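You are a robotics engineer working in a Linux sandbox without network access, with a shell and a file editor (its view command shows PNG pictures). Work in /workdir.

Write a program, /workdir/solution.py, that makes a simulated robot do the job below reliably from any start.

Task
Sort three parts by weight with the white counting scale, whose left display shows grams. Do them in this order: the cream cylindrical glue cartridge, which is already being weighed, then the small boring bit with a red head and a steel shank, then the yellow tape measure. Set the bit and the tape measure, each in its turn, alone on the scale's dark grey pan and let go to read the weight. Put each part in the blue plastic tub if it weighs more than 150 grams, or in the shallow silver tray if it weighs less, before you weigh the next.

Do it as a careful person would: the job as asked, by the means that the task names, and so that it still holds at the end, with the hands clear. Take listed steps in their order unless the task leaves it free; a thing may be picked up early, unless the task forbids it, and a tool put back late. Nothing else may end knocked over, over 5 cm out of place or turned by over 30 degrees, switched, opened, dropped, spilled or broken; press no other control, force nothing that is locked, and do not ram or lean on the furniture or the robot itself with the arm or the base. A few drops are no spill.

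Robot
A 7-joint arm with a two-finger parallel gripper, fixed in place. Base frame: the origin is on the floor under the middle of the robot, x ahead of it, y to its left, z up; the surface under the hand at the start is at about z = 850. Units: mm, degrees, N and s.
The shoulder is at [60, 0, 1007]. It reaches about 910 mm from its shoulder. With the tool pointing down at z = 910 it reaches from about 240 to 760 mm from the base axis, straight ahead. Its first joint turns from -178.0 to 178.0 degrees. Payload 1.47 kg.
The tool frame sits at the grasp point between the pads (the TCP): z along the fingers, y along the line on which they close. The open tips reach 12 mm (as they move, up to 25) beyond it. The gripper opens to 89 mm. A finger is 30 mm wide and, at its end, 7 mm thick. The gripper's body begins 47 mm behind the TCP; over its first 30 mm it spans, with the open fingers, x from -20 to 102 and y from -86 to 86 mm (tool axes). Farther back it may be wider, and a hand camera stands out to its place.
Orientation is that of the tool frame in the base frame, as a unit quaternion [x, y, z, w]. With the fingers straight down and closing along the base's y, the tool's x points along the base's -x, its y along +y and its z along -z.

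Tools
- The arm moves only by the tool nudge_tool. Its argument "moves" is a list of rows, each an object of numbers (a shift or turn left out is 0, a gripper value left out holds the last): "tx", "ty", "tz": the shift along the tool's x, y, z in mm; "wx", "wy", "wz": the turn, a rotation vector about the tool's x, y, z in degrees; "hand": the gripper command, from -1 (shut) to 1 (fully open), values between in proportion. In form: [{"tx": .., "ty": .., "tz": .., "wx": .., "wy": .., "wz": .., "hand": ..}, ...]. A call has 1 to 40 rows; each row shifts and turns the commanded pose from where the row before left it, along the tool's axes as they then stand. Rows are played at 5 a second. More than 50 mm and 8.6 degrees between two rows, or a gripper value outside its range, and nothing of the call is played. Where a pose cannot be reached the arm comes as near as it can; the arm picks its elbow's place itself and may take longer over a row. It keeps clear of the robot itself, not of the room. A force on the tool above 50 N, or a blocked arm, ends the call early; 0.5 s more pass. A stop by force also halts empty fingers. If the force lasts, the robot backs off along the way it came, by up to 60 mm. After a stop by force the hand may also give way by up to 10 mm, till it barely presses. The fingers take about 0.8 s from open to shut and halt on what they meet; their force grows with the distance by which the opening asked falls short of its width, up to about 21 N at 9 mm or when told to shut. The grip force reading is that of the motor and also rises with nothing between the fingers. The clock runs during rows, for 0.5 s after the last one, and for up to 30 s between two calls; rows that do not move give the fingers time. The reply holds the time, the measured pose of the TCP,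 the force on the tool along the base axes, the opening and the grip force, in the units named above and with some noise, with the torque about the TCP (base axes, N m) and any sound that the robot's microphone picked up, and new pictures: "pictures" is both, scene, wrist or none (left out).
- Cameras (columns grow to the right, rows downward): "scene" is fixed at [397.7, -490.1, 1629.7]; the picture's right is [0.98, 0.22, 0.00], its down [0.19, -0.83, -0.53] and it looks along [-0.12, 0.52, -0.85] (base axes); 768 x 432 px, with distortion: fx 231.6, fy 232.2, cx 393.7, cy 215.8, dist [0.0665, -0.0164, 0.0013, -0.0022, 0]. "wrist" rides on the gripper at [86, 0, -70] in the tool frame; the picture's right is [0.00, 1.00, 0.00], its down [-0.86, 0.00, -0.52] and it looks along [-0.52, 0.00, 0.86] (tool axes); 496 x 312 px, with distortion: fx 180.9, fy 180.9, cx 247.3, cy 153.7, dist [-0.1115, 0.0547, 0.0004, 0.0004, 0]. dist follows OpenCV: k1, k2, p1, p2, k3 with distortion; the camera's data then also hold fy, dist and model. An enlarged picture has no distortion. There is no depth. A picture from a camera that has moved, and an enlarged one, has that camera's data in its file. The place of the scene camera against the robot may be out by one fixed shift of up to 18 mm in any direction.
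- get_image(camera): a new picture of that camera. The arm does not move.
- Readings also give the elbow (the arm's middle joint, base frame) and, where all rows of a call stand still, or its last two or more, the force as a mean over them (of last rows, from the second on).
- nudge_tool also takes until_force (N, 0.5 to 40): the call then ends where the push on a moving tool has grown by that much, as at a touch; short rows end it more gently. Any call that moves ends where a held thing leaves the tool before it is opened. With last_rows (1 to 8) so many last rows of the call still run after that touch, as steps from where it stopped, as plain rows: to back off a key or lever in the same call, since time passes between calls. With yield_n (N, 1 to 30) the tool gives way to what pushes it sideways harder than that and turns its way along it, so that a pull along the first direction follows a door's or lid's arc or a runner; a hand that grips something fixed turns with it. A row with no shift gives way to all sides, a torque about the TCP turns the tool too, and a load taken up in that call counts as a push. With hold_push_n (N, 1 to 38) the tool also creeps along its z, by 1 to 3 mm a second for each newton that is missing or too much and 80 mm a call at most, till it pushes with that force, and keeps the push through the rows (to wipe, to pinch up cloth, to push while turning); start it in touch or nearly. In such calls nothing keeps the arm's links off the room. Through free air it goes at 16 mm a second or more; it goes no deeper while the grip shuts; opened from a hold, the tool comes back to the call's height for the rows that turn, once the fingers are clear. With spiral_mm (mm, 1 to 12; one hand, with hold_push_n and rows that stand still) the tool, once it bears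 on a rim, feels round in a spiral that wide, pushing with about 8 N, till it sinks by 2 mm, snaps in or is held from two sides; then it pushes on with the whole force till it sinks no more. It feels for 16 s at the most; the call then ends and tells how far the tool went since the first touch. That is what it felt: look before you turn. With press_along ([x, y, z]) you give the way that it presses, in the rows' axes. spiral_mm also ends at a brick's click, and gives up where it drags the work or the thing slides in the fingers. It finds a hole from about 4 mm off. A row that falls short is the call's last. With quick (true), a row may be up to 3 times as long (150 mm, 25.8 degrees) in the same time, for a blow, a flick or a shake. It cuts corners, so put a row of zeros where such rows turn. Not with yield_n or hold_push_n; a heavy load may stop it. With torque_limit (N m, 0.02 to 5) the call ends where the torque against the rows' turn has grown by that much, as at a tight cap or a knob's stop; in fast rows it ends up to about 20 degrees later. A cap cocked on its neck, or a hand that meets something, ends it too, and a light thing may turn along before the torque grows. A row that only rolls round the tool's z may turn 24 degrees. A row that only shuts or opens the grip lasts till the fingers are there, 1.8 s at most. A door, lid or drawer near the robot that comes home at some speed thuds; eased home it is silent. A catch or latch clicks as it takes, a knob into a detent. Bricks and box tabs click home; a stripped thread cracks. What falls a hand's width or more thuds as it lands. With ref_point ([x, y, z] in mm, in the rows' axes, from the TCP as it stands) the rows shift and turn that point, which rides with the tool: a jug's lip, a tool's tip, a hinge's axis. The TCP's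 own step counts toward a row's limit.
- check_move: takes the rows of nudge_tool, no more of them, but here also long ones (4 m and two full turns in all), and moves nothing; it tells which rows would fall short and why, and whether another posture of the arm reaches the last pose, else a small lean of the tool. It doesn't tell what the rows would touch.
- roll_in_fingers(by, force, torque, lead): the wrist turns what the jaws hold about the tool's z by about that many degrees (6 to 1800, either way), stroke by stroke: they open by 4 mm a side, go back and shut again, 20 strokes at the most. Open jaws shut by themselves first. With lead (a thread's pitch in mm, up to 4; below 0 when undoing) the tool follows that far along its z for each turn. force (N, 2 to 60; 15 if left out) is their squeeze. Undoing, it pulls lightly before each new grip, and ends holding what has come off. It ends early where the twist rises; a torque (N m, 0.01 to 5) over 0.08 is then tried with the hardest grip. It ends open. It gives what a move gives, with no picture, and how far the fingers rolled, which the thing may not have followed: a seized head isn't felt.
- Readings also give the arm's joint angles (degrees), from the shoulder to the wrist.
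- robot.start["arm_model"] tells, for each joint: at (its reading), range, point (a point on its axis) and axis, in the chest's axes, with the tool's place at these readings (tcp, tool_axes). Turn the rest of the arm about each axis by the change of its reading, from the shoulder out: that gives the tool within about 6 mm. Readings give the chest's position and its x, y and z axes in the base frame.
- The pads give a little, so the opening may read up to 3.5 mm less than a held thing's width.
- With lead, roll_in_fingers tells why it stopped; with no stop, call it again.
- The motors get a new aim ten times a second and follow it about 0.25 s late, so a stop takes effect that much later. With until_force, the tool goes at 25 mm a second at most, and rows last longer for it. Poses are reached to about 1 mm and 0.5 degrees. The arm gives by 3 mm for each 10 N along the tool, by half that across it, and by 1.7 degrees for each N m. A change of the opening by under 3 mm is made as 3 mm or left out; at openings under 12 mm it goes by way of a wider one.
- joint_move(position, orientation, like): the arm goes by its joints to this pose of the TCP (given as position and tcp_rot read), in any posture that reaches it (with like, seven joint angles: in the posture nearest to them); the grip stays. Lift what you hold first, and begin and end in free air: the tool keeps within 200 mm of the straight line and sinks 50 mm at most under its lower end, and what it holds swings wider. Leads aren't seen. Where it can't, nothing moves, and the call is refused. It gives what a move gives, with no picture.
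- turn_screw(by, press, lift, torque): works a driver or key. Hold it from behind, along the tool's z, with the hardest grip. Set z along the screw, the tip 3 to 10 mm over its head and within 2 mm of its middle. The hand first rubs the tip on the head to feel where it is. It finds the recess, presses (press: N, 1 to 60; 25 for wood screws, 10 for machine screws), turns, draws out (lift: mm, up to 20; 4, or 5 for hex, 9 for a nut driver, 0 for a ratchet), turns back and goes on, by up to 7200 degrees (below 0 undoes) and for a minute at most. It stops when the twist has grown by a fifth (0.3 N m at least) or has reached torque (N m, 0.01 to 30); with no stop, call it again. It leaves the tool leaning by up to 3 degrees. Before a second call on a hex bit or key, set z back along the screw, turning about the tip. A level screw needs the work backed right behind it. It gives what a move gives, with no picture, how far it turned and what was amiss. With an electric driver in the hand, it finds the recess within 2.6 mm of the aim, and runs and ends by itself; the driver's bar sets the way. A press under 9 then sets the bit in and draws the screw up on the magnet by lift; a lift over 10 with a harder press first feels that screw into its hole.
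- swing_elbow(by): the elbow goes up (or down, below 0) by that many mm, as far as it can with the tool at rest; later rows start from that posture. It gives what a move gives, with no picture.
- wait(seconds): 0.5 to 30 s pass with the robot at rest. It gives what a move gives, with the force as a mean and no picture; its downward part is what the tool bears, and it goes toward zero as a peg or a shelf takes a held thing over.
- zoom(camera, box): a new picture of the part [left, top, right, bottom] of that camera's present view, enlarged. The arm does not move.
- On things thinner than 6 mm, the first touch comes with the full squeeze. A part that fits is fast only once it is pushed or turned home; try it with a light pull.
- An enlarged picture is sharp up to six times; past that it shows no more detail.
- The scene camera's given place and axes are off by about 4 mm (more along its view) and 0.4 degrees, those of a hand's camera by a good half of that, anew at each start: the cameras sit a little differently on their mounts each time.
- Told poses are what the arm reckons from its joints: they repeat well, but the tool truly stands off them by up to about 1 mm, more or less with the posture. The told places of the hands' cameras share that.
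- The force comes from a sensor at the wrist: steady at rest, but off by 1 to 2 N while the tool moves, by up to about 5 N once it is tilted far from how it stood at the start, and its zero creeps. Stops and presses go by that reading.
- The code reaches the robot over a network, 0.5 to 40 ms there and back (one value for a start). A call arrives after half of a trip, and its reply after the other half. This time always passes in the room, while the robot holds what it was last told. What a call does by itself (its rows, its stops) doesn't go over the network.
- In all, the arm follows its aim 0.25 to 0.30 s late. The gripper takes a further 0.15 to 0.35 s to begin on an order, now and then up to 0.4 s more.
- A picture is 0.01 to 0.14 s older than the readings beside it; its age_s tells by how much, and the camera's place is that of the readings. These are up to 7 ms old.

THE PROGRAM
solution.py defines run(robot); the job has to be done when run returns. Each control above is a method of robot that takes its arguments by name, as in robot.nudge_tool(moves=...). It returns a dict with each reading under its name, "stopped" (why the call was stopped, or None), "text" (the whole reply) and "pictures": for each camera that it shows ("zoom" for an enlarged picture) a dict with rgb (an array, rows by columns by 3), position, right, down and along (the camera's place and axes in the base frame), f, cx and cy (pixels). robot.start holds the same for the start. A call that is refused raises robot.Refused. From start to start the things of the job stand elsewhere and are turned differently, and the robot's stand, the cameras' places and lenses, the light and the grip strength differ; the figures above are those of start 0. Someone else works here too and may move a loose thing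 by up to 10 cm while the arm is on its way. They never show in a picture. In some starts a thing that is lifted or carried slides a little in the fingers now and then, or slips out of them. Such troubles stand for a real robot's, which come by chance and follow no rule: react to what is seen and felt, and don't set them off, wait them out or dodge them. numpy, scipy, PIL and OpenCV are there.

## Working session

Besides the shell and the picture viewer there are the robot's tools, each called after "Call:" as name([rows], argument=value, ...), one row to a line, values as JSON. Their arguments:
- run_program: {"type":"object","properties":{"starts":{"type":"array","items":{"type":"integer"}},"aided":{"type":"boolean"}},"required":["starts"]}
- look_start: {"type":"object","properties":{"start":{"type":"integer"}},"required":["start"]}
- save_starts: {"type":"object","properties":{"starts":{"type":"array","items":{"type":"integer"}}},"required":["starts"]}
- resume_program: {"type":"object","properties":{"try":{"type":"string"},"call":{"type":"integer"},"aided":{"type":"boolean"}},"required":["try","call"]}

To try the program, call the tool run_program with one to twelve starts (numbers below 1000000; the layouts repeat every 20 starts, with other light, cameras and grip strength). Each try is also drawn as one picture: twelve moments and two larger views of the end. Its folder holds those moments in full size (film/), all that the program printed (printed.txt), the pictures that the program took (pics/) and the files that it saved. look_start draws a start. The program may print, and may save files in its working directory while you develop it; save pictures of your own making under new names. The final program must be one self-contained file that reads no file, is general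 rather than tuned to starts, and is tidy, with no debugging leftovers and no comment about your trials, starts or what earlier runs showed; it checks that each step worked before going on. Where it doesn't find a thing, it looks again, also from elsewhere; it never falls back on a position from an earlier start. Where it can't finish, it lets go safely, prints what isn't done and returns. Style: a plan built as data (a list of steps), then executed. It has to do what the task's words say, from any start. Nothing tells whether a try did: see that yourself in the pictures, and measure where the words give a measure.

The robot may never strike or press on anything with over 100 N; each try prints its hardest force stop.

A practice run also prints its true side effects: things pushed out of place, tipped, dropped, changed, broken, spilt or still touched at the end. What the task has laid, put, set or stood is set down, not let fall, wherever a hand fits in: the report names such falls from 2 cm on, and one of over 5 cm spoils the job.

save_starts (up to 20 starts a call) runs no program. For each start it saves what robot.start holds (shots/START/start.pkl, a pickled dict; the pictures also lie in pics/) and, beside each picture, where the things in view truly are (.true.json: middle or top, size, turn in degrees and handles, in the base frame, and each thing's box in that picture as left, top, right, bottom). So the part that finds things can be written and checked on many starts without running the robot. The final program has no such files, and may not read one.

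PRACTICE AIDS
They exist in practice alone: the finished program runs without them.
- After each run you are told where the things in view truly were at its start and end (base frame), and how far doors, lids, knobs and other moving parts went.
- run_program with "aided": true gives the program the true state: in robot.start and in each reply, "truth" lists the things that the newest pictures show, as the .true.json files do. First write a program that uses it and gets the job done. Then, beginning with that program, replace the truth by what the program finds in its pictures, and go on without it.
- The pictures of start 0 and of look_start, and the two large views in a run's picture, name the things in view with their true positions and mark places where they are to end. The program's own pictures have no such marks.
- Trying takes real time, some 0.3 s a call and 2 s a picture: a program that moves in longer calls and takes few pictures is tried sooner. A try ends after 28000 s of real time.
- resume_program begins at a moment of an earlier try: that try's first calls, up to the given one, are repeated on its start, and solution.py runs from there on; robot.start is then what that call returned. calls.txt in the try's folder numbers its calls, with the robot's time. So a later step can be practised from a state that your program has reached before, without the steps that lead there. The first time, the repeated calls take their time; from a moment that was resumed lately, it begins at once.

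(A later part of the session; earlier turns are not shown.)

```bash
cd /workdir/runs/003_start0; ls . pics film; cat calls.txt | head -30; head -c 3800 printed.txt | cut -c1-900; python3 -c "
from PIL import Image
import glob
fs=sorted(glob.glob('pics/*wrist*.png')+glob.glob('pics/*zoom*.png'))[1:]
print(fs)
W=Image.new('RGB',(496*3,312*4))
for j,f in enumerate(fs[:12]): W.paste(Image.open(f),((j%3)*496,(j//3)*312))
W.save('/tmp/a.png')"
```

```text
.:
calls.txt
film
film.png
pics
printed.txt
saved.pkl
solution.py

film:
00_0s.png
01_5s.png
02_8s.png
03_13s.png
04_17s.png
05_24s.png
06_24s.png
07_26s.png
08_27s.png
09_29s.png
10_30s.png
11_32s.png

pics:
000_scene.json
000_scene.png
000_wrist.json
000_wrist.png
004_scene.json
004_scene.png
004_wrist.json
004_wrist.png
005_zoom.json
005_zoom.png
006_zoom.json
006_zoom.png
007_scene.json
007_scene.png
007_wrist.json
007_wrist.png
008_zoom.json
008_zoom.png
010_scene.json
010_scene.png
010_wrist.json
010_wrist.png
011_zoom.json
011_zoom.png
013_scene.json
013_scene.png
013_wrist.json
013_wrist.png
014_zoom.json
014_zoom.png
016_scene.json
016_scene.png
016_wrist.json
016_wrist.png
017_zoom.json
017_zoom.png
018_scene.json
018_scene.png
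018_wrist.json
018_wrist.png
019_scene.json
019_scene.png
019_wrist.json
019_wrist.png
020_scene.json
020_scene.png
020_wrist.json
020_wrist.png
021_scene.json
021_scene.png
021_wrist.json
021_wrist.png
1 3.5 s joint_move
2 3.5 s check_move
3 3.5 s check_move
4 5.4 s nudge_tool
5 5.4 s zoom
6 5.4 s zoom
7 7.8 s nudge_tool
8 7.8 s zoom
9 9.6 s nudge_tool
10 13.0 s nudge_tool
11 13.1 s zoom
12 14.4 s nudge_tool
13 16.9 s nudge_tool
14 16.9 s zoom
15 19.9 s nudge_tool
16 24.0 s nudge_tool
17 24.0 s zoom
18 26.1 s nudge_tool
19 27.2 s nudge_tool
20 28.6 s nudge_tool
21 30.1 s nudge_tool
22 31.6 s wait
{'stopped': None, 'text': 'time: 3.5\nposition: [450.2, 99.9, 1250.0]\ntcp_rot: [0.996, 0.086, 0.0, -0.002]\nwrist_force: [-0.1, 0.1, -0.1]\nft_torque: [-0.02, -0.02, 0.01]\ngrip_width: 88.8\nfinger_force: 0.0\njoint angles: [18.6, -3.6, -4.1, 72.8, 0.0, 110.8, 4.6]\nelbow: [93.8, 6.8, 1303.0]\nchest position: [-0.1, 0.0, 1007.0]\nchest axes: [[1.0, 0.0, 0.0], [0.0, 1.0, 0.0], [0.0, 0.0, 1.0]]', 'time': 3.5, 'position': [450.2, 99.9, 1250.0], 'tcp_rot': [0.996, 0.086, 0.0, -0.002], 'wrist_force': [-0.1, 0.1, -0.1], 'ft_torque': [-0.02, -0.02, 0.01], 'grip_width': 88.8, 'finger_force': 0.0, 'joint angles': [18.6, -3.6, -4.1, 72.8, 0.0, 110.8, 4.6], 'elbow': [93.8, 6.8, 1303.0], 'chest position': [-0.1, 0.0, 1007.0], 'chest axes': [[1.0, 0.0, 0.0], [0.0, 1.0, 0.0], [0.0, 0.0, 1.0]], 'pictures': {}}
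{'stopped': None, 'text': 'would fall short: row 8, 9, 10, 11, 12, 13, 14 (row 8: the arm is stretched; short by 11.0 mm and 0.0 degrees; no clear posture reaches the last pose from here)', 'would fall short': 'row 8, 9, 10, 11, 12, 13, 14 (row 8: the arm is stretched; short by 11.0 mm and 0.0 degrees; no clear posture reaches the last pose from here)', 'pictures': {}}
{'stopped': None, 'text': 'every row is in reach', 'every row is in reach': '', 'pictures': {}}
go [620, 50, 1200] [609.6, 52.8, 1201.5] [7.3, 36.2, -6.2, 24.5, 4.1, 119.3, 3.4] None [-0.2, 0.3, -0.1] 5.4
time: 5.4
position: [609.6, 52.8, 1201.5]
tcp_rot: [1.0, 0.008, 0.001, 0.001]
wrist_force: [-0.2, 0.3, -0.1]
ft_torque: [-0.02, -0.02, 0.01]
grip_width: 88.8
finger_force: 0.0
joint angles: [7.3, 36.2, -6.2, 24.5, 4.1, 119.3, 3.4]
elbow: [273.9, 22.0, 1213.1]
out of reach, approached as far as the arm can: row 5 (row 5: the arm is stretched; short by 11.0 mm and 1.0 degrees)
joints allow a turn about the tool's z of: [170.0, -180.0]
chest position: [-0.1, 0.0, 1007.0]
chest axes: [[1.0, 0.0, 0.0], [0.0, 1.0, 0.0], [0.0, 0.0, 1.0]]
zoom [0, 0, 496, 312] (312, 496, 3) {'position': array([ 694.7,   54.8, 1272.1]), 'right': array([ 0.0173, -0.9999,  0.0015]), 'down': array([-0.858 , -0.0141,  0.5135]), 'along': array([-0.5135, -0.0102, -0.8581]), 'f': 170.7, 'cx': 247.7, 'cy': 153.5, 'age_s': 0.044} None 0.6911749839782715
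0.94 times; it has an f, cx and cy of its own dict_keys(['stopped', 'text', '0.94 times; it has an f, cx and cy of its own', 'pictures'])
zoom [148, 56, 348, 256] (312, 496, 3) {'position': array([ 694.6,   54.8, 1272.3]), 'right': array([ 0.0173, -0.9999,  0.0015]), 'down': array([-0.8582, -0.0141,  0.5133]), 'along': array([-0.5132, -0.0101, -0.8583]), 'f': 267.5, 'cx': 246.9, 'cy': 152.2, 'age_s': 0.021} None 0.639169454574585
go [592, 295, 1000] [591.9, 295.1, 999.9] [24.4, 27.7, 6.6, 74.4, -3.4, 78.3, 5.1] None [0.2, 0.0, -0.5] 7.8
zoom [198, 120, 298, 220] (312, 496, 3) {'position': array([ 669.1,  333.7, 1069.3]), 'right': array([ 0.437 , -0.8994,  0.0069]), 'down': array([-0.7699, -0.3701,  0.5199]), 'along': array([-0.4651, -0.2325, -0.8542]), 'f': 553.3, 'cx': 245.8, 'cy': 104.3, 'age_s': 0.035} None 0.6569051742553711
go [500, 100, 1100] [500.3, 99.4, 1098.6] [13.9, -5.3, -1.4, 101.3, 0.5, 83.7, 12.4] None [-0.2, 0.4, 0.2] 9.6
go [348, -255, 980] [348.6, -255.5, 981.8] [-10.4, -19.2, -28.0, 131.5, -9.8, 65.8, 2.6] None [-0.2, -0.2, 0.3] 13.0
zoom [168, 100, 328, 260] (312, 496, 3) {'position': array([ 418.2, -304.5, 1051.5]), 'right': array([-0.5827, -0.8127,  0.0012]), 'down': array([-0.6961,  0.4999,  0.5153]), 'along': array([-0.4194,  0.2994, -0.857 ]), 'f': 338.1, 'cx': 246.7, 'cy': 103.2, 'age_s': 0.04} None 0.6552231311798096
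go [400, -255, 1100] [400.0, -254.1, 1099.9] [-7.9, -11.5, -25.4, 106.1, -5.0, 84.3, 3.9] None [0.0, 0.3, -0.1] 14.4
go [540, -400, 1100] [539.9, -400.3, 1099.8] [-30.4, 43.6, -27.2, 33.9, 19.0, 105.0, -9.5] None [-0.1
['pics/004_wrist.png', 'pics/005_zoom.png', 'pics/006_zoom.png', 'pics/007_wrist.png', 'pics/008_zoom.png', 'pics/010_wrist.png', 'pics/011_zoom.png', 'pics/013_wrist.png', 'pics/014_zoom.png', 'pics/016_wrist.png', 'pics/017_zoom.png', 'pics/018_wrist.png', 'pics/019_wrist.png', 'pics/020_wrist.png', 'pics/021_wrist.png']
```

View /tmp/a.png

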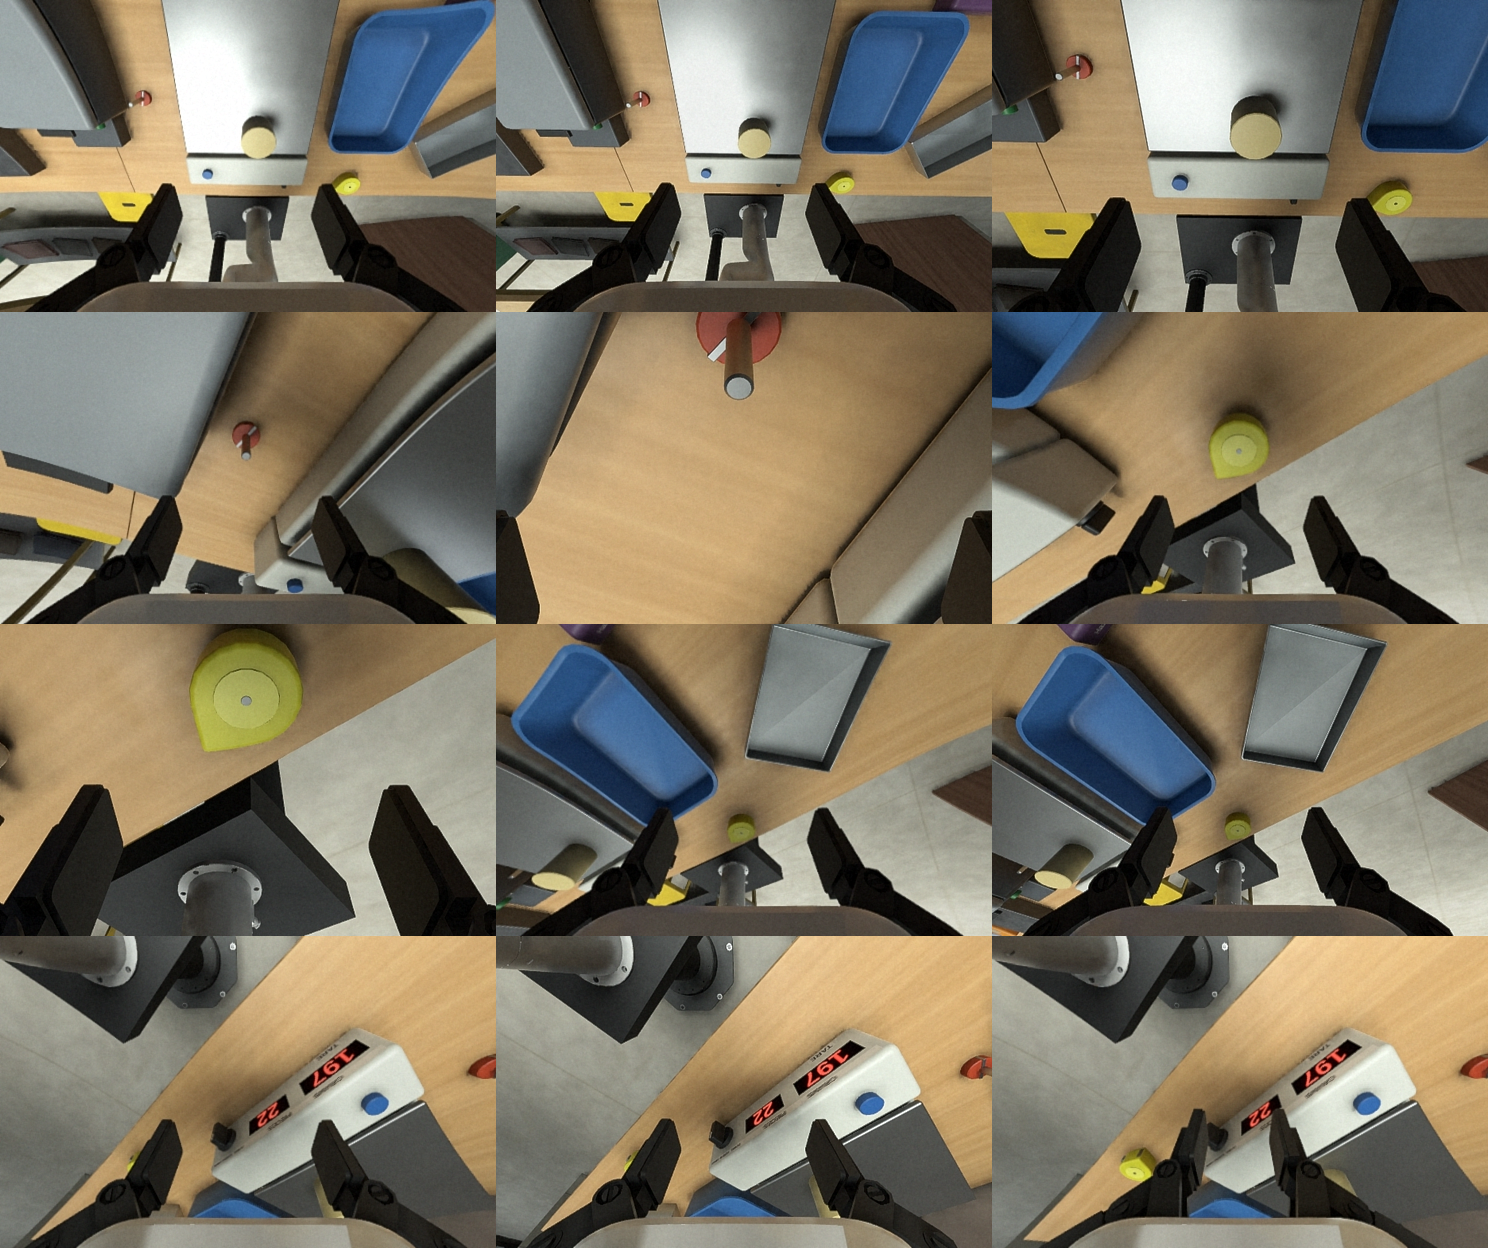

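```bash
find / -iname "*.ttf" -o -iname "*.otf" 2>/dev/null | grep -v ^/proc | head; cd /workdir && cat > dev/probe_base.py <<'EOF'
import numpy as np, pickle, time
from scipy.spatial.transform import Rotation as Rot
def ori(yaw,tilt=0,az=None):
    az=yaw if az is None else az
    R=Rot.from_euler('z',yaw,degrees=True)*Rot.from_euler('x',180,degrees=True)
    a=np.radians(az)
    return Rot.from_rotvec(np.radians(tilt)*np.array([np.sin(a),-np.cos(a),0]))*R
class P:
    def __init__(s,robot):
        s.robot=robot;s.r=robot.start;s.saved={};s.log=open('log.txt','w')
    def rows(s,p,R,step=40):
        r=s.r;p0=np.array(r['position']);R0=Rot.from_quat(r['tcp_rot'])
        d=np.array(p)-p0;w=(R0.inv()*R).as_rotvec()
        n=int(max(np.linalg.norm(d)/step,np.degrees(np.linalg.norm(w))/8,1))+1
        out=[]
        for i in range(n):
            t=(R0*Rot.from_rotvec(w*i/n)).inv().apply(d/n);v=np.degrees(w/n)
            out.append(dict(tx=t[0],ty=t[1],tz=t[2],wx=v[0],wy=v[1],wz=v[2]))
        return out
    def note(s,tag,r):
        print(tag,{k:v for k,v in r.items() if k not in('text','pictures','truth','elbow','chest position','chest axes','tcp_rot')},file=s.log,flush=True)
    def go(s,p,R,step=40,**k):
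        s.r=s.robot.nudge_tool(moves=s.rows(p,R,step),**k);s.note(f'go {p}',s.r);return s.r
    def hand(s,w):
        s.r=s.robot.nudge_tool(moves=[dict(hand=max(-1,min(1,w/44.4-1)))]);s.note(f'hand {w}',s.r)
    def wait(s,t=1):
        s.r=s.robot.wait(seconds=t);s.note('wait',s.r)
    def keep(s,tag,p):
        p=dict(p);p['tcp']=s.r['position'];p['rot']=s.r['tcp_rot'];p['width']=s.r['grip_width'];s.saved[tag]=p;return p
    def pic(s,tag,c='wrist'):
        return s.keep(tag,s.robot.get_image(camera=c)['pictures'][c])
    def zoom(s,tag,c,X,rad):
        p=s.robot.get_image(camera=c)['pictures'][c]
        d=np.array(X)-p['position'];z=d@p['along'];u=p['cx']+p['f']*(d@p['right'])/z;v=p['cy']+p['f']*(d@p['down'])/z;r=p['f']*rad/z
        H,W=p['rgb'].shape[:2]
        b=[int(max(0,u-r*W/H)),int(max(0,v-r)),int(min(W,u+r*W/H)),int(min(H,v+r))]
        return s.keep(tag,s.robot.zoom(camera=c,box=b)['pictures']['zoom'])
    def done(s):
        pickle.dump(s.saved,open('saved.pkl','wb'))
EOF
cat dev/probe_base.py > solution.py; cat >> solution.py <<'EOF'
def run(robot):
    s=P(robot)
    try:
        s.r=robot.joint_move(position=[450,100,1250],orientation=list(ori(10).as_quat()),like=[10,0,0,84,0,100,0])
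        # start 18: camera at 65,-641,1478
        cam=robot.start['pictures']['scene']['position']
        X=np.array([480,-250,1180.]);d=cam-X;az=np.degrees(np.arctan2(d[1],d[0]))
        s.go(X,ori(az+90))
        for w in (89,45,10):
            s.hand(w);s.zoom(f'side{w}','scene',X+[0,0,110],170)
        s.go(X,ori(az+180))
        for w in (10,45,89):
            s.hand(w);s.zoom(f'front{w}','scene',X+[0,0,110],170)
        s.go([450,100,1150],ori(10))
        # scale views; pan 690,100
        s.go([560,100,1200],ori(0));s.pic('top1')
        s.go([330,100,1100],ori(130));s.pic('d0');s.zoom('disp0','wrist',[450,150,895],70);s.zoom('dispw','wrist',[470,100,895],150)
        s.hand(0)
        s.go([600,60,1000],ori(0))
        s.go([600,60,950],ori(0),step=5,until_force=2)
        z=s.r['position'][2]
        for i in range(14):
            s.go([600,60,z-0.25*i],ori(0));s.wait(1)
            s.zoom(f'press{i}','scene',[450,140,895],60)
        s.go([600,60,1050],ori(0));s.hand(89)
        # tape at 419,-211
        s.go([419,-211,1050],ori(-20));s.zoom('tape1','wrist',[419,-211,867],60)
        s.go([419,-211,930],ori(-20));s.zoom('tape2','wrist',[419,-211,867],60);s.wait(1)
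        s.go([419,-211,876],ori(-20),step=5,until_force=4);s.pic('tape3');s.hand(0);s.pic('tape4')
        s.go([419,-211,1020],ori(-20));s.wait(1);s.pic('tape5');s.zoom('tape6','scene',[419,-211,1020],80)
        s.go([419,-211,890],ori(-20));s.wait(1);s.go([419,-211,865],ori(-20),step=2,until_force=3);s.wait(1);s.hand(89)
        s.go([419,-211,1050],ori(-20))
        # bit at 422,500
        s.go([420,200,1080],ori(20));s.go([422,500,1020],ori(50));s.zoom('bit1','wrist',[422,500,880],50);s.hand(40)
        s.go([422,500,950],ori(50));s.zoom('bit2','wrist',[422,500,880],50);s.wait(1)
        s.go([422,500,897],ori(50),step=5,until_force=4);s.pic('bit3');s.hand(0);s.pic('bit4')
        s.go([422,500,1030],ori(50));s.wait(1);s.pic('bit5')
        s.go([420,-200,1100],ori(-20));s.zoom('bit6','scene',[420,-200,1080],60)
        s.go([620,60,1020],ori(0));s.wait(1);s.go([620,60,970],ori(0),step=2,until_force=3);s.wait(1);s.hand(40)
        s.go([620,60,1100],ori(0));s.pic('bit7')
        s.go([330,100,1100],ori(130));s.zoom('disp1','wrist',[450,150,895],70)
    finally:
        s.done()
EOF
```

```text
(no output)
```

Call:
run_program(starts=[18])

```text
start 18: the program ran to its end; ended at 131 s after 142 calls; force stops 0; side effects: none; picture: runs/004_start18/film.png
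truly, at the start (base frame, mm): glue cartridge middle [737.0, 190.0, 966.0], turned -24.0 degrees; picking tub middle [670.0, -180.0, 885.0], turned -180.0 degrees; hinge boring bit middle [422.0, 500.0, 881.0], turned -102.0 degrees; scale pan top [690.0, 100.0, 936.0], turned -90.0 degrees; drip tray middle [646.0, -543.0, 870.0], turned -105.0 degrees; tape measure middle [419.0, -211.0, 867.0], turned 83.0 degrees; tare button middle [490.0, 190.0, 944.0], slid to -0.0 (shut 0.0, open 4.0); piece weight dial middle [438.0, 0.0, 895.0], turned to -0.0 degrees (shut -60.0, open 60.0)
truly, at the end (base frame, mm): glue cartridge middle [737.0, 190.0, 966.0], turned -24.0 degrees; picking tub middle [670.0, -180.0, 885.0], turned -180.0 degrees; hinge boring bit middle [620.0, 60.0, 967.0], turned -145.0 degrees; scale pan top [690.0, 100.0, 936.0], turned -90.0 degrees; drip tray middle [646.0, -543.0, 870.0], turned -105.0 degrees; tape measure middle [430.0, -218.0, 867.0], turned 73.0 degrees; tare button middle [490.0, 190.0, 944.0], slid to -0.0 (shut 0.0, open 4.0); piece weight dial middle [438.0, 0.0, 895.0], turned to -0.0 degrees (shut -60.0, open 60.0); counting scale middle [650.0, 100.0, 894.0], turned -90.0 degrees; scale pan middle [690.0, 100.0, 930.0], slid to 0.2 (shut -2.0, open 8.0)
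truly, parts that move: tare button slides from 0 (shut) to 4 (open) mm: -0 at the start, -0 to -0 on the way, -0 at the end; piece weight dial turns from -60 (shut) to 60 (open) degrees: -0 at the start, -0 to -0 on the way, -0 at the end; scale pan slides from -2 (shut) to 8 (open) mm: 0.2 at the start, 0.2 to 1.7 on the way, 0.2 at the end; print button slides from 0 (shut) to 4 (open) mm: -0 at the start, -0 to -0 on the way, -0 at the end; third bottom right small parts cabinet drawer slides from 0 (shut) to 125 (open) mm: 0 at the start, 0 to 0 on the way, 0 at the end; repair wax stick drawer slides from 0 (shut) to 440 (open) mm: 0 at the start, 0 to 0 on the way, 0 at the end; printer lid turns from 0 (shut) to 95 (open) degrees: -0 at the start, -0 to -0 on the way, -0 at the end; third bottom third small parts cabinet drawer slides from 0 (shut) to 125 (open) mm: 0 at the start, 0 to 0 on the way, 0 at the end
```

```bash
cd /workdir/runs/004_start18; sed -e "s/'ft_torque[^]]*\], //; s/'joint angles[^]]*\]//; s/'stopped': None, //; s/'//g" log.txt | grep -v "600, 60, 9[56]" | cut -c1-260 | sed -n '11,14p;27,60p'; cat > /workdir/dev/sheet.py <<'EOF'
import numpy as np, cv2
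from PIL import Image
def sheet(ims,path,cols=3,w=496,labels=None):
    ims=[cv2.resize(np.ascontiguousarray(i),(w,int(round(i.shape[0]*w/i.shape[1]))),interpolation=cv2.INTER_AREA) for i in ims]
    h=max(i.shape[0] for i in ims);rows=(len(ims)+cols-1)//cols
    W=np.zeros((h*rows,w*cols,3),np.uint8)
    for j,i in enumerate(ims):
        if i.ndim==2:i=np.dstack([i]*3)
        i=i.copy()
        if labels: cv2.putText(i,str(labels[j]),(3,13),0,0.45,(0,0,0),3);cv2.putText(i,str(labels[j]),(3,13),0,0.45,(255,255,255),1)
        W[(j//cols)*h:(j//cols)*h+i.shape[0],(j%cols)*w:(j%cols+1)*w]=i
    Image.fromarray(W).save(path)
EOF
cd /workdir/dev; python3 -c "
import pickle;from sheet import *
S=pickle.load(open('../runs/004_start18/saved.pkl','rb'))
k=['disp0','dispw','disp1','tape1','tape2','tape3','tape4','tape6','bit1','bit2','bit4','bit6','bit7','press0','press5']
sheet([S[a]['rgb'] for a in k],'/tmp/a.png',labels=k,w=440)"
```

```text
go [330, 100, 1100] {time: 26.2, position: [330.2, 100.1, 1101.7], wrist_force: [0.0, 0.1, 0.1], grip_width: 88.3, finger_force: 0.1, , "joints allow a turn about the tools z of": [170.0, -160.0]}
hand 0 {time: 28.0, position: [330.2, 100.1, 1101.5], wrist_force: [-0.2, 0.0, 0.2], mean force: [-0.23, -0.14, 0.0], grip_width: 0.0, finger_force: 23.0, , "joints allow a turn about the tools z of": [170.0, -160.0]}
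go [600, 60, 1000] {time: 32.0, position: [599.7, 58.8, 999.6], wrist_force: [0.2, -0.3, 0.0], grip_width: 0.0, finger_force: 22.4, , "joints allow a turn about the tools z of": [170.0, -180.0]}
wait {time: 36.9, position: [599.9, 59.9, 960.4], wrist_force: [-0.4, -0.3, 0.2], mean force: [-0.34, -0.34, 0.19], grip_width: 0.0, finger_force: 22.1, }
wait {time: 69.3, position: [600.6, 60.1, 958.6], wrist_force: [-1.7, -1.6, 18.1], mean force: [-1.63, -1.73, 18.13], grip_width: 0.0, finger_force: 21.7, }
go [600, 60, 1050] {time: 70.5, position: [597.9, 59.7, 1037.0], wrist_force: [-0.3, -0.3, -0.2], grip_width: 0.0, finger_force: 22.5, , "joints allow a turn about the tools z of": [170.0, -180.0]}
hand 89 {time: 72.2, position: [597.9, 60.2, 1037.4], wrist_force: [-0.4, -0.3, -0.4], mean force: [-0.31, -0.2, -0.22], grip_width: 88.8, finger_force: 0.1, , "joints allow a turn about the tools z of": [170.0, -180.0]}
go [419, -211, 1050] {time: 74.6, position: [418.0, -210.2, 1049.7], wrist_force: [-0.3, 0.1, -0.2], grip_width: 88.8, finger_force: 0.1, , "joints allow a turn about the tools z of": [180.0, -220.0]}
go [419, -211, 930] {time: 75.8, position: [419.6, -211.4, 930.3], wrist_force: [-0.3, -0.1, 0.0], grip_width: 88.8, finger_force: 0.1, , "joints allow a turn about the tools z of": [180.0, -170.0]}
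wait {time: 77.3, position: [419.7, -211.1, 930.4], wrist_force: [-0.5, 0.0, 0.2], mean force: [-0.4, -0.13, 0.3], grip_width: 88.8, finger_force: 0.1, }
go [419, -211, 876] {time: 80.0, position: [419.1, -211.2, 876.0], wrist_force: [-0.3, -0.1, 0.2], grip_width: 88.8, finger_force: 0.0, , "joints allow a turn about the tools z of": [180.0, -160.0]}
hand 0 {time: 81.9, position: [419.0, -211.1, 876.3], wrist_force: [-0.1, 0.1, 0.1], mean force: [-0.13, -0.02, 0.28], grip_width: 70.8, finger_force: 27.4, , "joints allow a turn about the tools z of": [180.0, -160.0]}
go [419, -211, 1020] {stopped: stopped in row 4: the held thing left the tool; the commanded pose is now the measured one, time: 83.5, position: [419.0, -211.5, 1016.2], wrist_force: [-0.6, 0.0, -0.3], grip_width: 0.7, finger_force: 2.2, , "joints allow a turn
wait {time: 85.0, position: [419.0, -211.5, 1016.1], wrist_force: [-0.1, 0.2, -0.4], mean force: [-0.26, 0.12, -0.49], grip_width: 0.0, finger_force: 22.4, }
go [419, -211, 890] {time: 86.4, position: [425.4, -214.3, 908.2], wrist_force: [-0.2, 0.3, 29.8], grip_width: 0.0, finger_force: 22.2, , "joints allow a turn about the tools z of": [180.0, -170.0]}
wait {time: 87.9, position: [425.5, -214.3, 908.2], wrist_force: [0.0, 0.1, 29.8], mean force: [-0.15, 0.24, 29.74], grip_width: 0.0, finger_force: 21.7, }
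go [419, -211, 865] {stopped: "stopped in row 3: the force on the tool changed by as much as was asked; the commanded pose now lies on the rows line, as far along as the tool got", time: 89.0, position: [425.3, -214.2, 908.4], wrist_force: [-1.7, 0.5, 2.5], gr
wait {time: 90.5, position: [425.4, -214.3, 908.4], wrist_force: [-0.9, 0.1, 0.6], mean force: [-1.14, 0.25, 1.09], grip_width: 0.0, finger_force: 22.3, }
hand 89 {time: 92.4, position: [425.4, -214.3, 907.8], wrist_force: [-0.5, -0.1, -0.2], mean force: [-0.57, -0.09, 0.1], grip_width: 88.8, finger_force: 0.2, , "joints allow a turn about the tools z of": [180.0, -170.0]}
go [419, -211, 1050] {time: 93.8, position: [419.7, -210.9, 1050.5], wrist_force: [-0.4, 0.1, -0.6], grip_width: 88.8, finger_force: 0.1, , "joints allow a turn about the tools z of": [180.0, -170.0]}
go [420, 200, 1080] {time: 96.5, position: [418.4, 199.8, 1079.5], wrist_force: [-0.6, -0.2, -0.4], grip_width: 88.8, finger_force: 0.0, , "joints allow a turn about the tools z of": [170.0, -180.0]}
go [422, 500, 1020] {time: 98.7, position: [422.8, 499.5, 1019.1], wrist_force: [-0.3, 0.1, 0.2], grip_width: 88.8, finger_force: 0.1, , "joints allow a turn about the tools z of": [170.0, -200.0]}
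hand 40 {time: 100.2, position: [422.3, 499.5, 1019.4], wrist_force: [-0.5, -0.1, -0.4], mean force: [-0.59, -0.18, -0.29], grip_width: 39.6, finger_force: 0.2, , "joints allow a turn about the tools z of": [170.0, -200.0]}
go [422, 500, 950] {time: 101.3, position: [422.1, 499.6, 949.2], wrist_force: [-0.3, -0.1, -0.6], grip_width: 39.6, finger_force: 0.1, , "joints allow a turn about the tools z of": [170.0, -200.0]}
wait {time: 102.9, position: [422.1, 499.8, 949.6], wrist_force: [-0.5, -0.1, -0.1], mean force: [-0.36, -0.11, -0.05], grip_width: 39.6, finger_force: 0.0, }
go [422, 500, 897] {time: 105.6, position: [422.2, 500.1, 896.5], wrist_force: [-0.2, -0.3, 0.1], grip_width: 39.6, finger_force: 0.1, , "joints allow a turn about the tools z of": [180.0, -210.0]}
hand 0 {time: 107.0, position: [422.3, 500.0, 896.4], wrist_force: [-0.4, -0.1, 0.1], mean force: [-0.41, -0.19, 0.15], grip_width: 10.1, finger_force: 27.5, , "joints allow a turn about the tools z of": [180.0, -210.0]}
go [422, 500, 1030] {time: 108.5, position: [421.4, 500.6, 1030.6], wrist_force: [-0.6, -0.1, -0.7], grip_width: 10.1, finger_force: 27.9, , "joints allow a turn about the tools z of": [170.0, -200.0]}
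wait {time: 110.0, position: [421.4, 500.6, 1030.2], wrist_force: [-0.4, -0.3, -1.2], mean force: [-0.52, -0.14, -1.03], grip_width: 10.1, finger_force: 27.4, }
go [420, -200, 1100] {time: 114.3, position: [419.2, -200.8, 1100.8], wrist_force: [-0.1, -0.2, -0.9], grip_width: 9.6, finger_force: 27.5, , "joints allow a turn about the tools z of": [180.0, -220.0]}
go [620, 60, 1020] {time: 116.9, position: [621.2, 60.6, 1018.1], wrist_force: [-0.4, -0.1, -1.0], grip_width: 9.6, finger_force: 28.4, , "joints allow a turn about the tools z of": [170.0, -190.0]}
wait {time: 118.4, position: [620.9, 60.4, 1018.2], wrist_force: [-0.3, -0.1, -0.7], mean force: [-0.43, -0.13, -0.67], grip_width: 9.6, finger_force: 27.7, }
go [620, 60, 970] {stopped: "stopped in row 21: the force on the tool changed by as much as was asked; the commanded pose now lies on the rows line, as far along as the tool got", time: 123.1, position: [621.0, 59.8, 983.5], wrist_force: [-0.2, 0.0, 0.4], grip
wait {time: 124.6, position: [621.0, 59.9, 983.5], wrist_force: [-0.3, -0.1, 0.3], mean force: [-0.3, -0.06, 0.42], grip_width: 9.6, finger_force: 28.1, }
hand 40 {time: 125.8, position: [620.7, 59.7, 983.6], wrist_force: [-0.4, 0.1, 0.1], mean force: [-0.39, 0.04, 0.26], grip_width: 39.6, finger_force: 0.1, , "joints allow a turn about the tools z of": [170.0, -190.0]}
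go [620, 60, 1100] {time: 127.0, position: [619.6, 60.3, 1100.0], wrist_force: [-0.6, -0.1, 0.2], grip_width: 39.6, finger_force: 0.0, , "joints allow a turn about the tools z of": [170.0, -190.0]}
go [330, 100, 1100] {time: 130.9, position: [330.2, 99.9, 1099.3], wrist_force: [-0.5, 0.4, -0.1], grip_width: 39.6, finger_force: 0.0, , "joints allow a turn about the tools z of": [140.0, -160.0]}
```

View /tmp/a.png

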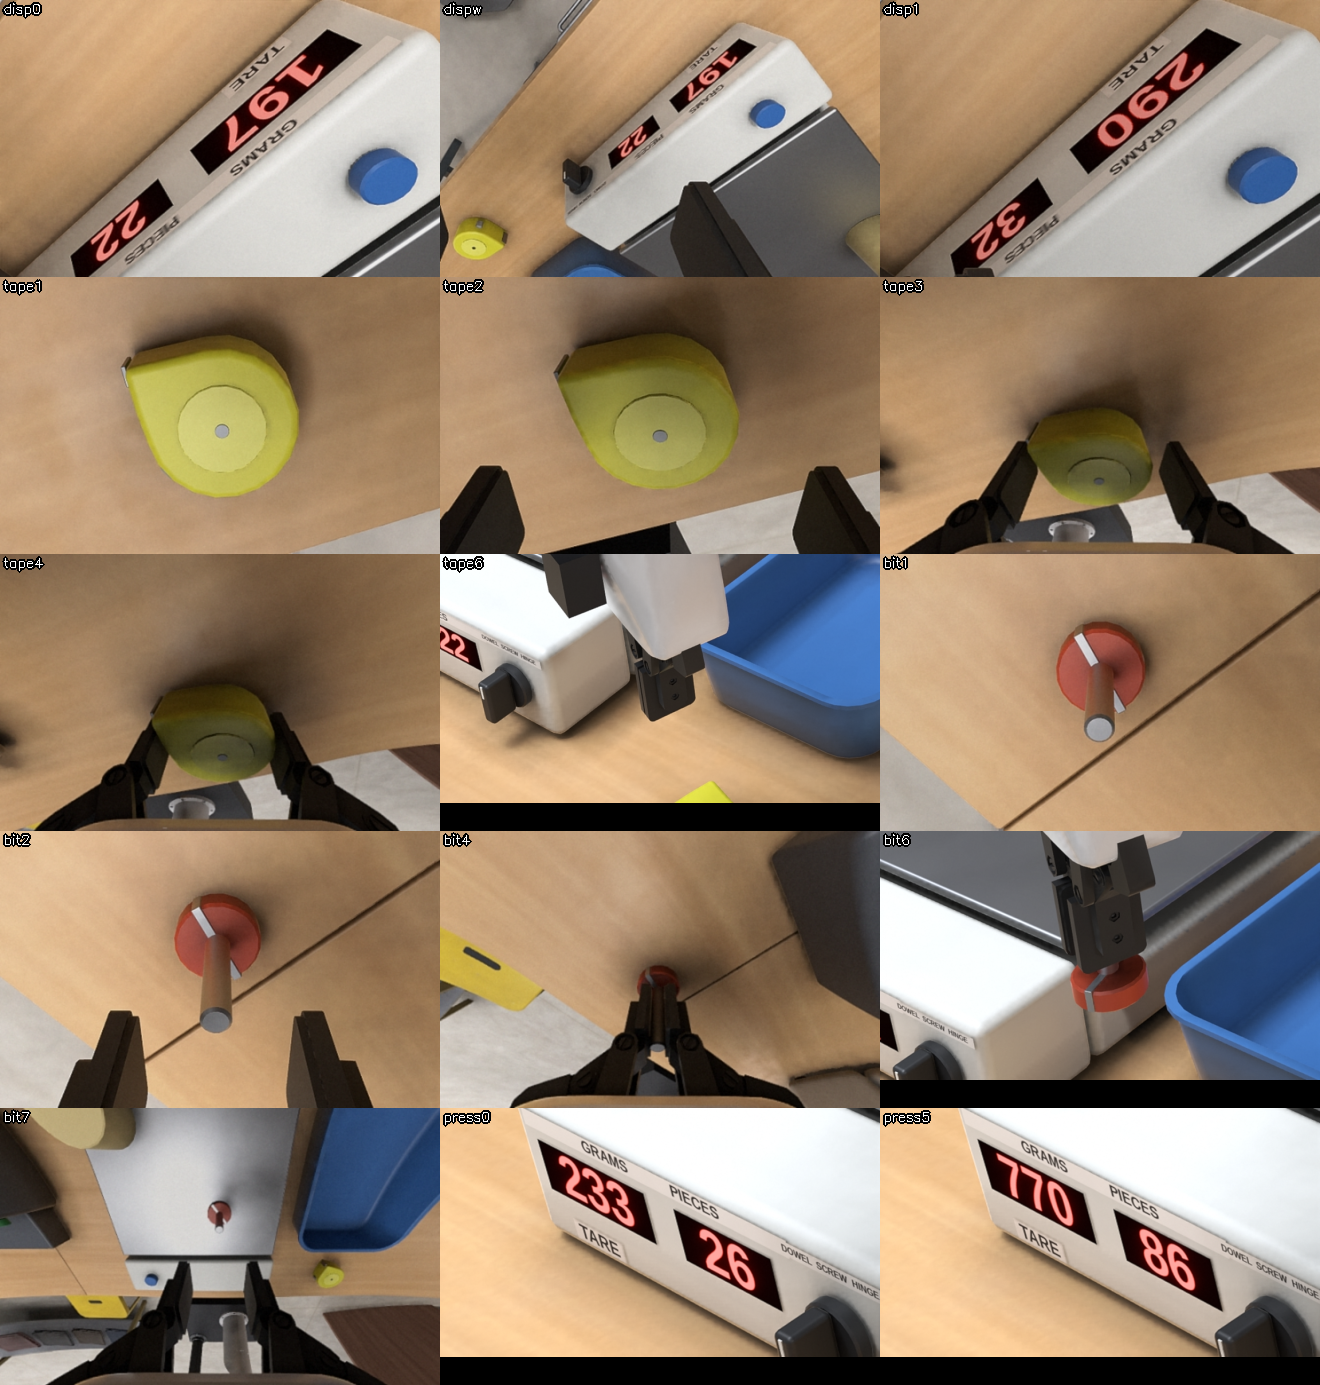

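```bash
cd /workdir/dev; cat > geo.py <<'EOF'
import numpy as np, cv2
from scipy.spatial.transform import Rotation as Rot
def project(p,X):
    d=np.asarray(X,float)-p['position'];z=d@p['along'];x=(d@p['right'])/z;y=(d@p['down'])/z
    if 'dist' in p:
        k1,k2,p1,p2,k3=p['dist'];r2=x*x+y*y;g=1+k1*r2+k2*r2*r2
        x,y=x*g+2*p1*x*y+p2*(r2+2*x*x),y*g+p1*(r2+2*y*y)+2*p2*x*y
    return np.stack([p['cx']+p['f']*x,p['cy']+p.get('fy',p['f'])*y],-1)
def rect(p,O,ex,ey,xr,yr,s=2,grid=20):
    xs=np.arange(xr[0],xr[1],1/s);ys=np.arange(yr[0],yr[1],1/s)
    X=np.array(O)+xs[None,:,None]*np.array(ex)+ys[:,None,None]*np.array(ey)
    uv=project(p,X).astype(np.float32);im=cv2.remap(p['rgb'],uv[...,0],uv[...,1],cv2.INTER_LINEAR)
    if grid:
        o=im.copy()
        for x in range(-1000,1000,grid):
            if xr[0]<=x<xr[1]:
                u=int((x-xr[0])*s);cv2.line(o,(u,0),(u,o.shape[0]),(0,255,0) if x else (255,0,255),1)
            if yr[0]<=x<yr[1]:
                v=int((x-yr[0])*s);cv2.line(o,(0,v),(o.shape[1],v),(0,255,0) if x else (255,0,255),1)
        im=cv2.addWeighted(im,0.7,o,0.3,0)
    return im
EOF
python3 -c "
import pickle;from sheet import *;from geo import *
S=pickle.load(open('../runs/004_start18/saved.pkl','rb'))
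ims=[]
for k in ['side89','side45','side10','front89','front45','front10']:
    p=S[k];M=Rot.from_quat(p['rot']).as_matrix()
    ex=M[:,0] if 'side' in k else M[:,1]
    ims.append(rect(p,p['tcp'],ex,M[:,2],(-120,120),(-280,40),s=1.8))
sheet(ims,'/tmp/a.png',w=432)"
```

```text
(no output)
```

View /tmp/a.png

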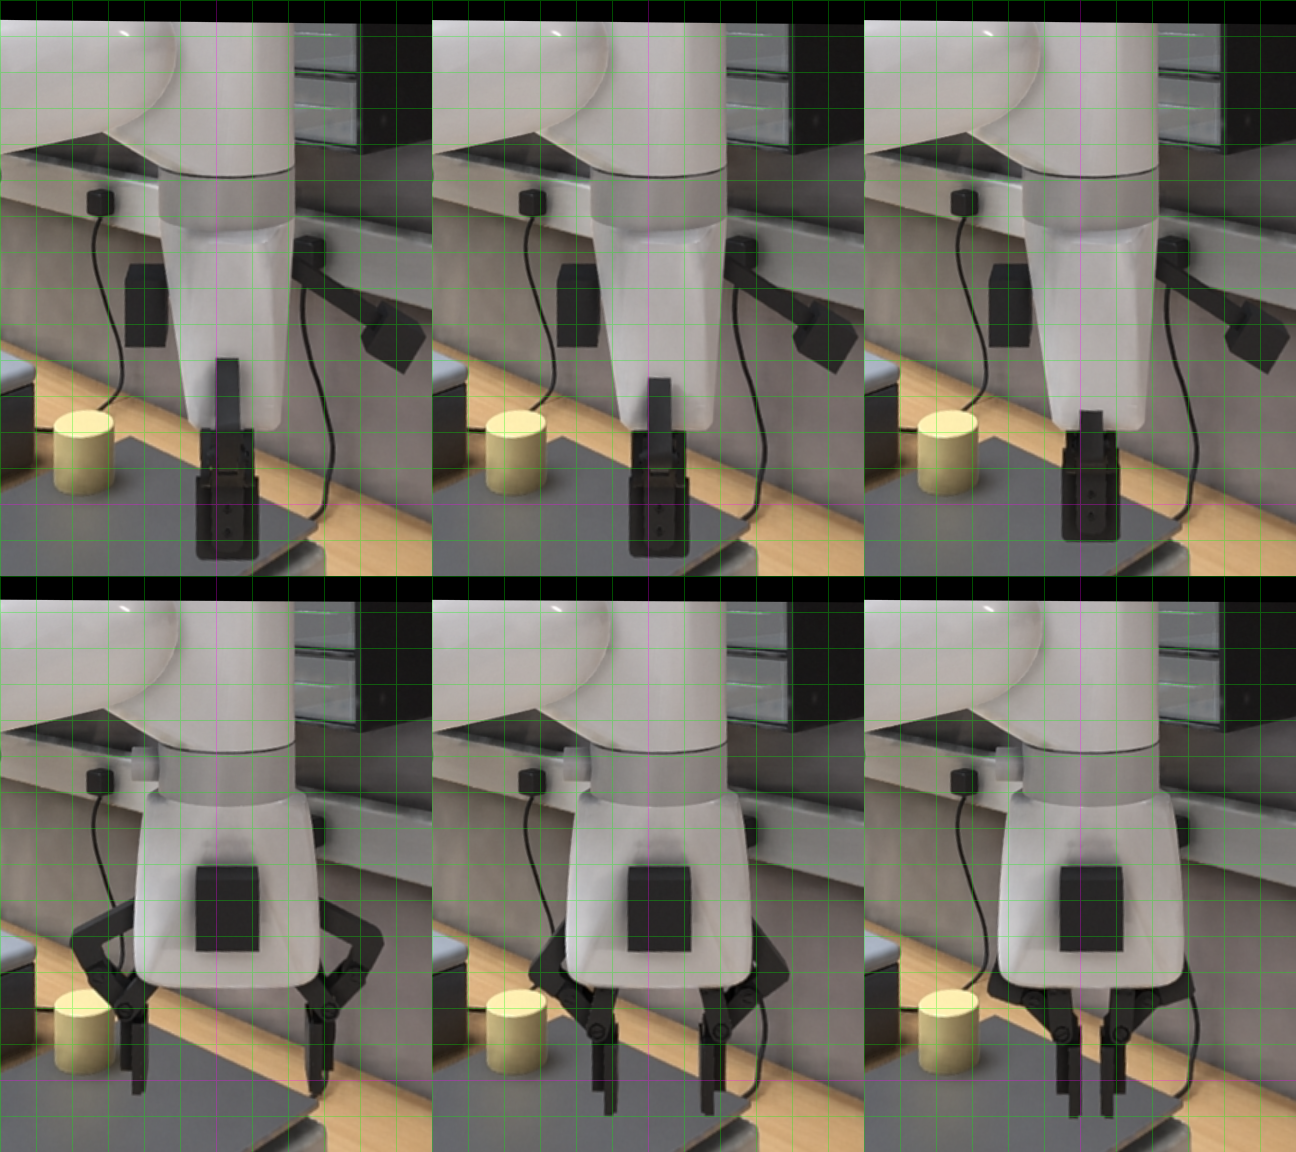

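```bash
cd /workdir/dev; python3 -c "
import pickle;from sheet import *;from geo import *
S=pickle.load(open('../runs/004_start18/saved.pkl','rb'))
a=rect(S['dispw'],[450,100,850],[0,-1,0],[0,0,-1],(-160,160),(-110,10),s=2.5,grid=10)
b=rect(S['dispw'],[650,100,938],[0,-1,0],[-1,0,0],(-160,160),(80,230),s=2.5,grid=10)
c=rect(S['disp1'],[450,100,850],[0,-1,0],[0,0,-1],(-130,30),(-80,-20),s=5,grid=10)
t=rect(S['tape1'],[419,-211,882],[1,0,0],[0,-1,0],(-50,50),(-50,50),s=4,grid=10)
bt=rect(S['bit1'],[422,500,860],[1,0,0],[0,-1,0],(-50,50),(-50,50),s=4,grid=10)
L=np.vstack([a,b,c]);Rr=np.vstack([t,bt,np.zeros((L.shape[0]-800,400,3),np.uint8)])
Image.fromarray(np.hstack([L,Rr])).save('/tmp/a.png')
sheet([S['press%d'%i]['rgb'][20:260,120:520] for i in range(14)],'/tmp/b.png',cols=5,w=220)"
```

```text
(no output)
```

View /tmp/a.png

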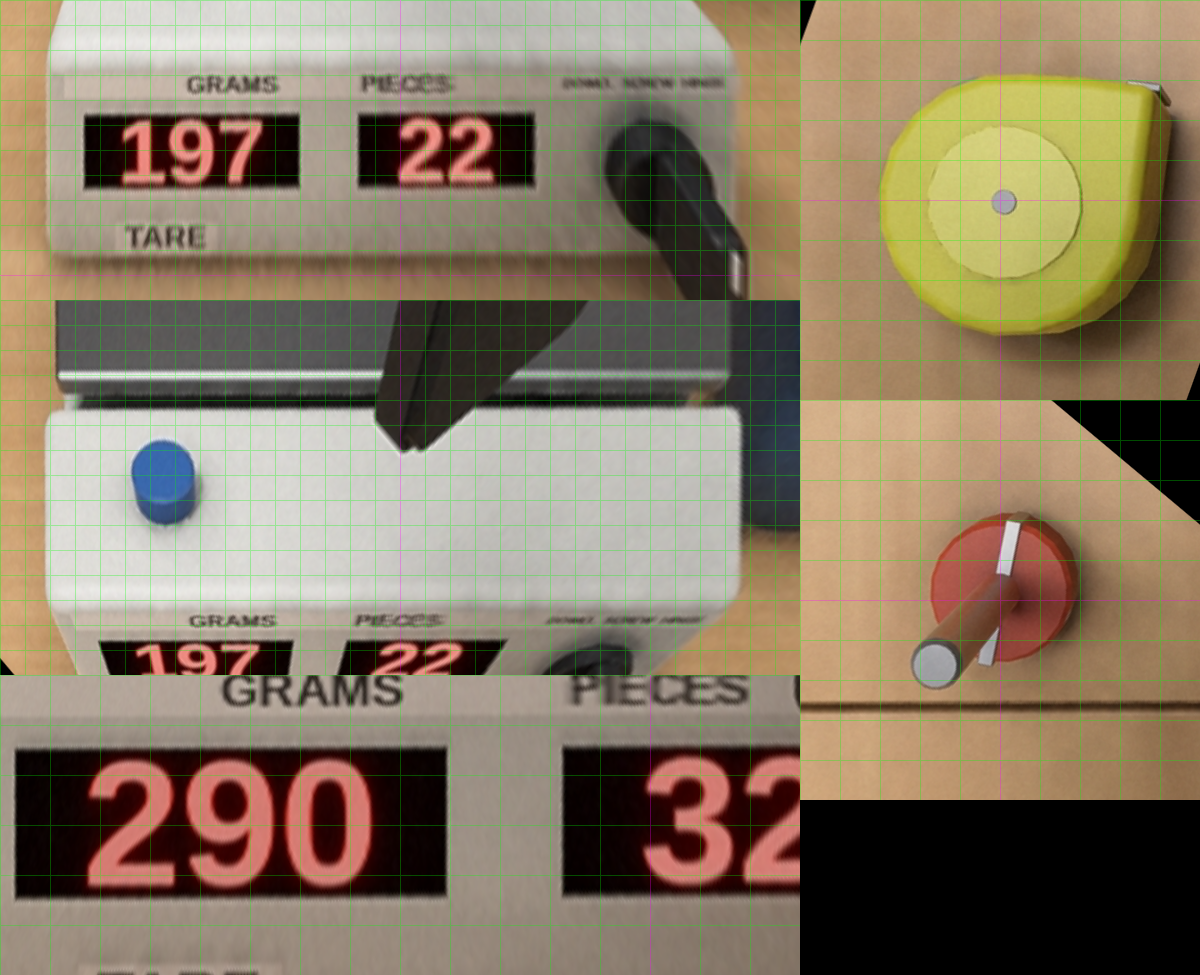

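View /tmp/b.png

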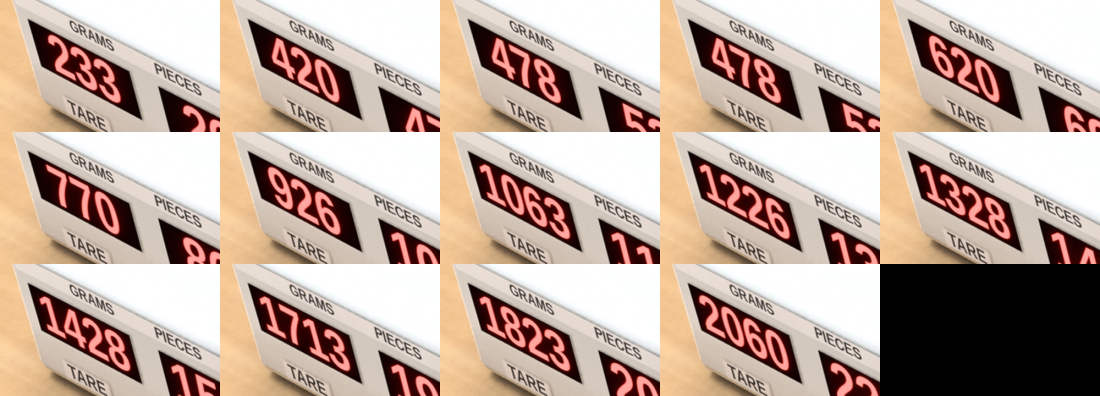

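```bash
cd /workdir; cat dev/probe_base.py > solution.py; cat >> solution.py <<'EOF'
def run(robot):
    s=P(robot);T={}
    def truth(r):
        t=r.get('truth',[])
        if isinstance(t,dict): t=t.get('things',[x for v in t.values() if isinstance(v,dict) for x in v.get('things',[])])
        for th in t: T[th['name']]=th
    def pic(tag,c='wrist'):
        r=robot.get_image(camera=c);truth(r);p=s.keep(tag,r['pictures'][c]);p['truth']=dict(T);return p
    try:
        truth(robot.start)
        for c in('wrist','scene'): s.keep('start_'+c,robot.start['pictures'][c])['truth']=dict(T)
        mid=T['scale pan']['yaw']+90
        pol=lambda az,r,z:np.array([60+r*np.cos(np.radians(az)),r*np.sin(np.radians(az)),z])
        s.r=robot.joint_move(position=list(pol(mid-50,400,1200)),orientation=list(ori(mid-50,25).as_quat()),like=[mid-50,-20,0,100,0,130,0]);s.note('jm',s.r)
        for i,az in enumerate((-50,-17,17,50)):
            s.go(pol(mid+az,400,1200),ori(mid+az,25));pic(f'survey{i}')
        pic('survey_scene','scene')
        for n in('hinge boring bit','glue cartridge','picking tub','tape measure','drip tray'):
            c=np.array(T[n]['centre']);az=np.degrees(np.arctan2(c[1],c[0]-60));r=np.hypot(c[0]-60,c[1])
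            big=n in('picking tub','drip tray')
            s.go(pol(az,min(r-70,640),1100),ori(az,25 if r<640 else 40));pic(n+'_far')
            if not big:
                tilt=0 if r<620 else 25 if r<740 else 50
                s.go(c*[1,1,0]+[0,0,max(1010,c[2]+75)],ori(az,tilt));pic(n+'_near');s.go(pol(az,min(r-70,640),1100),ori(az,25 if r<640 else 40))
    finally:
        s.done()
EOF
```

```text
(no output)
```

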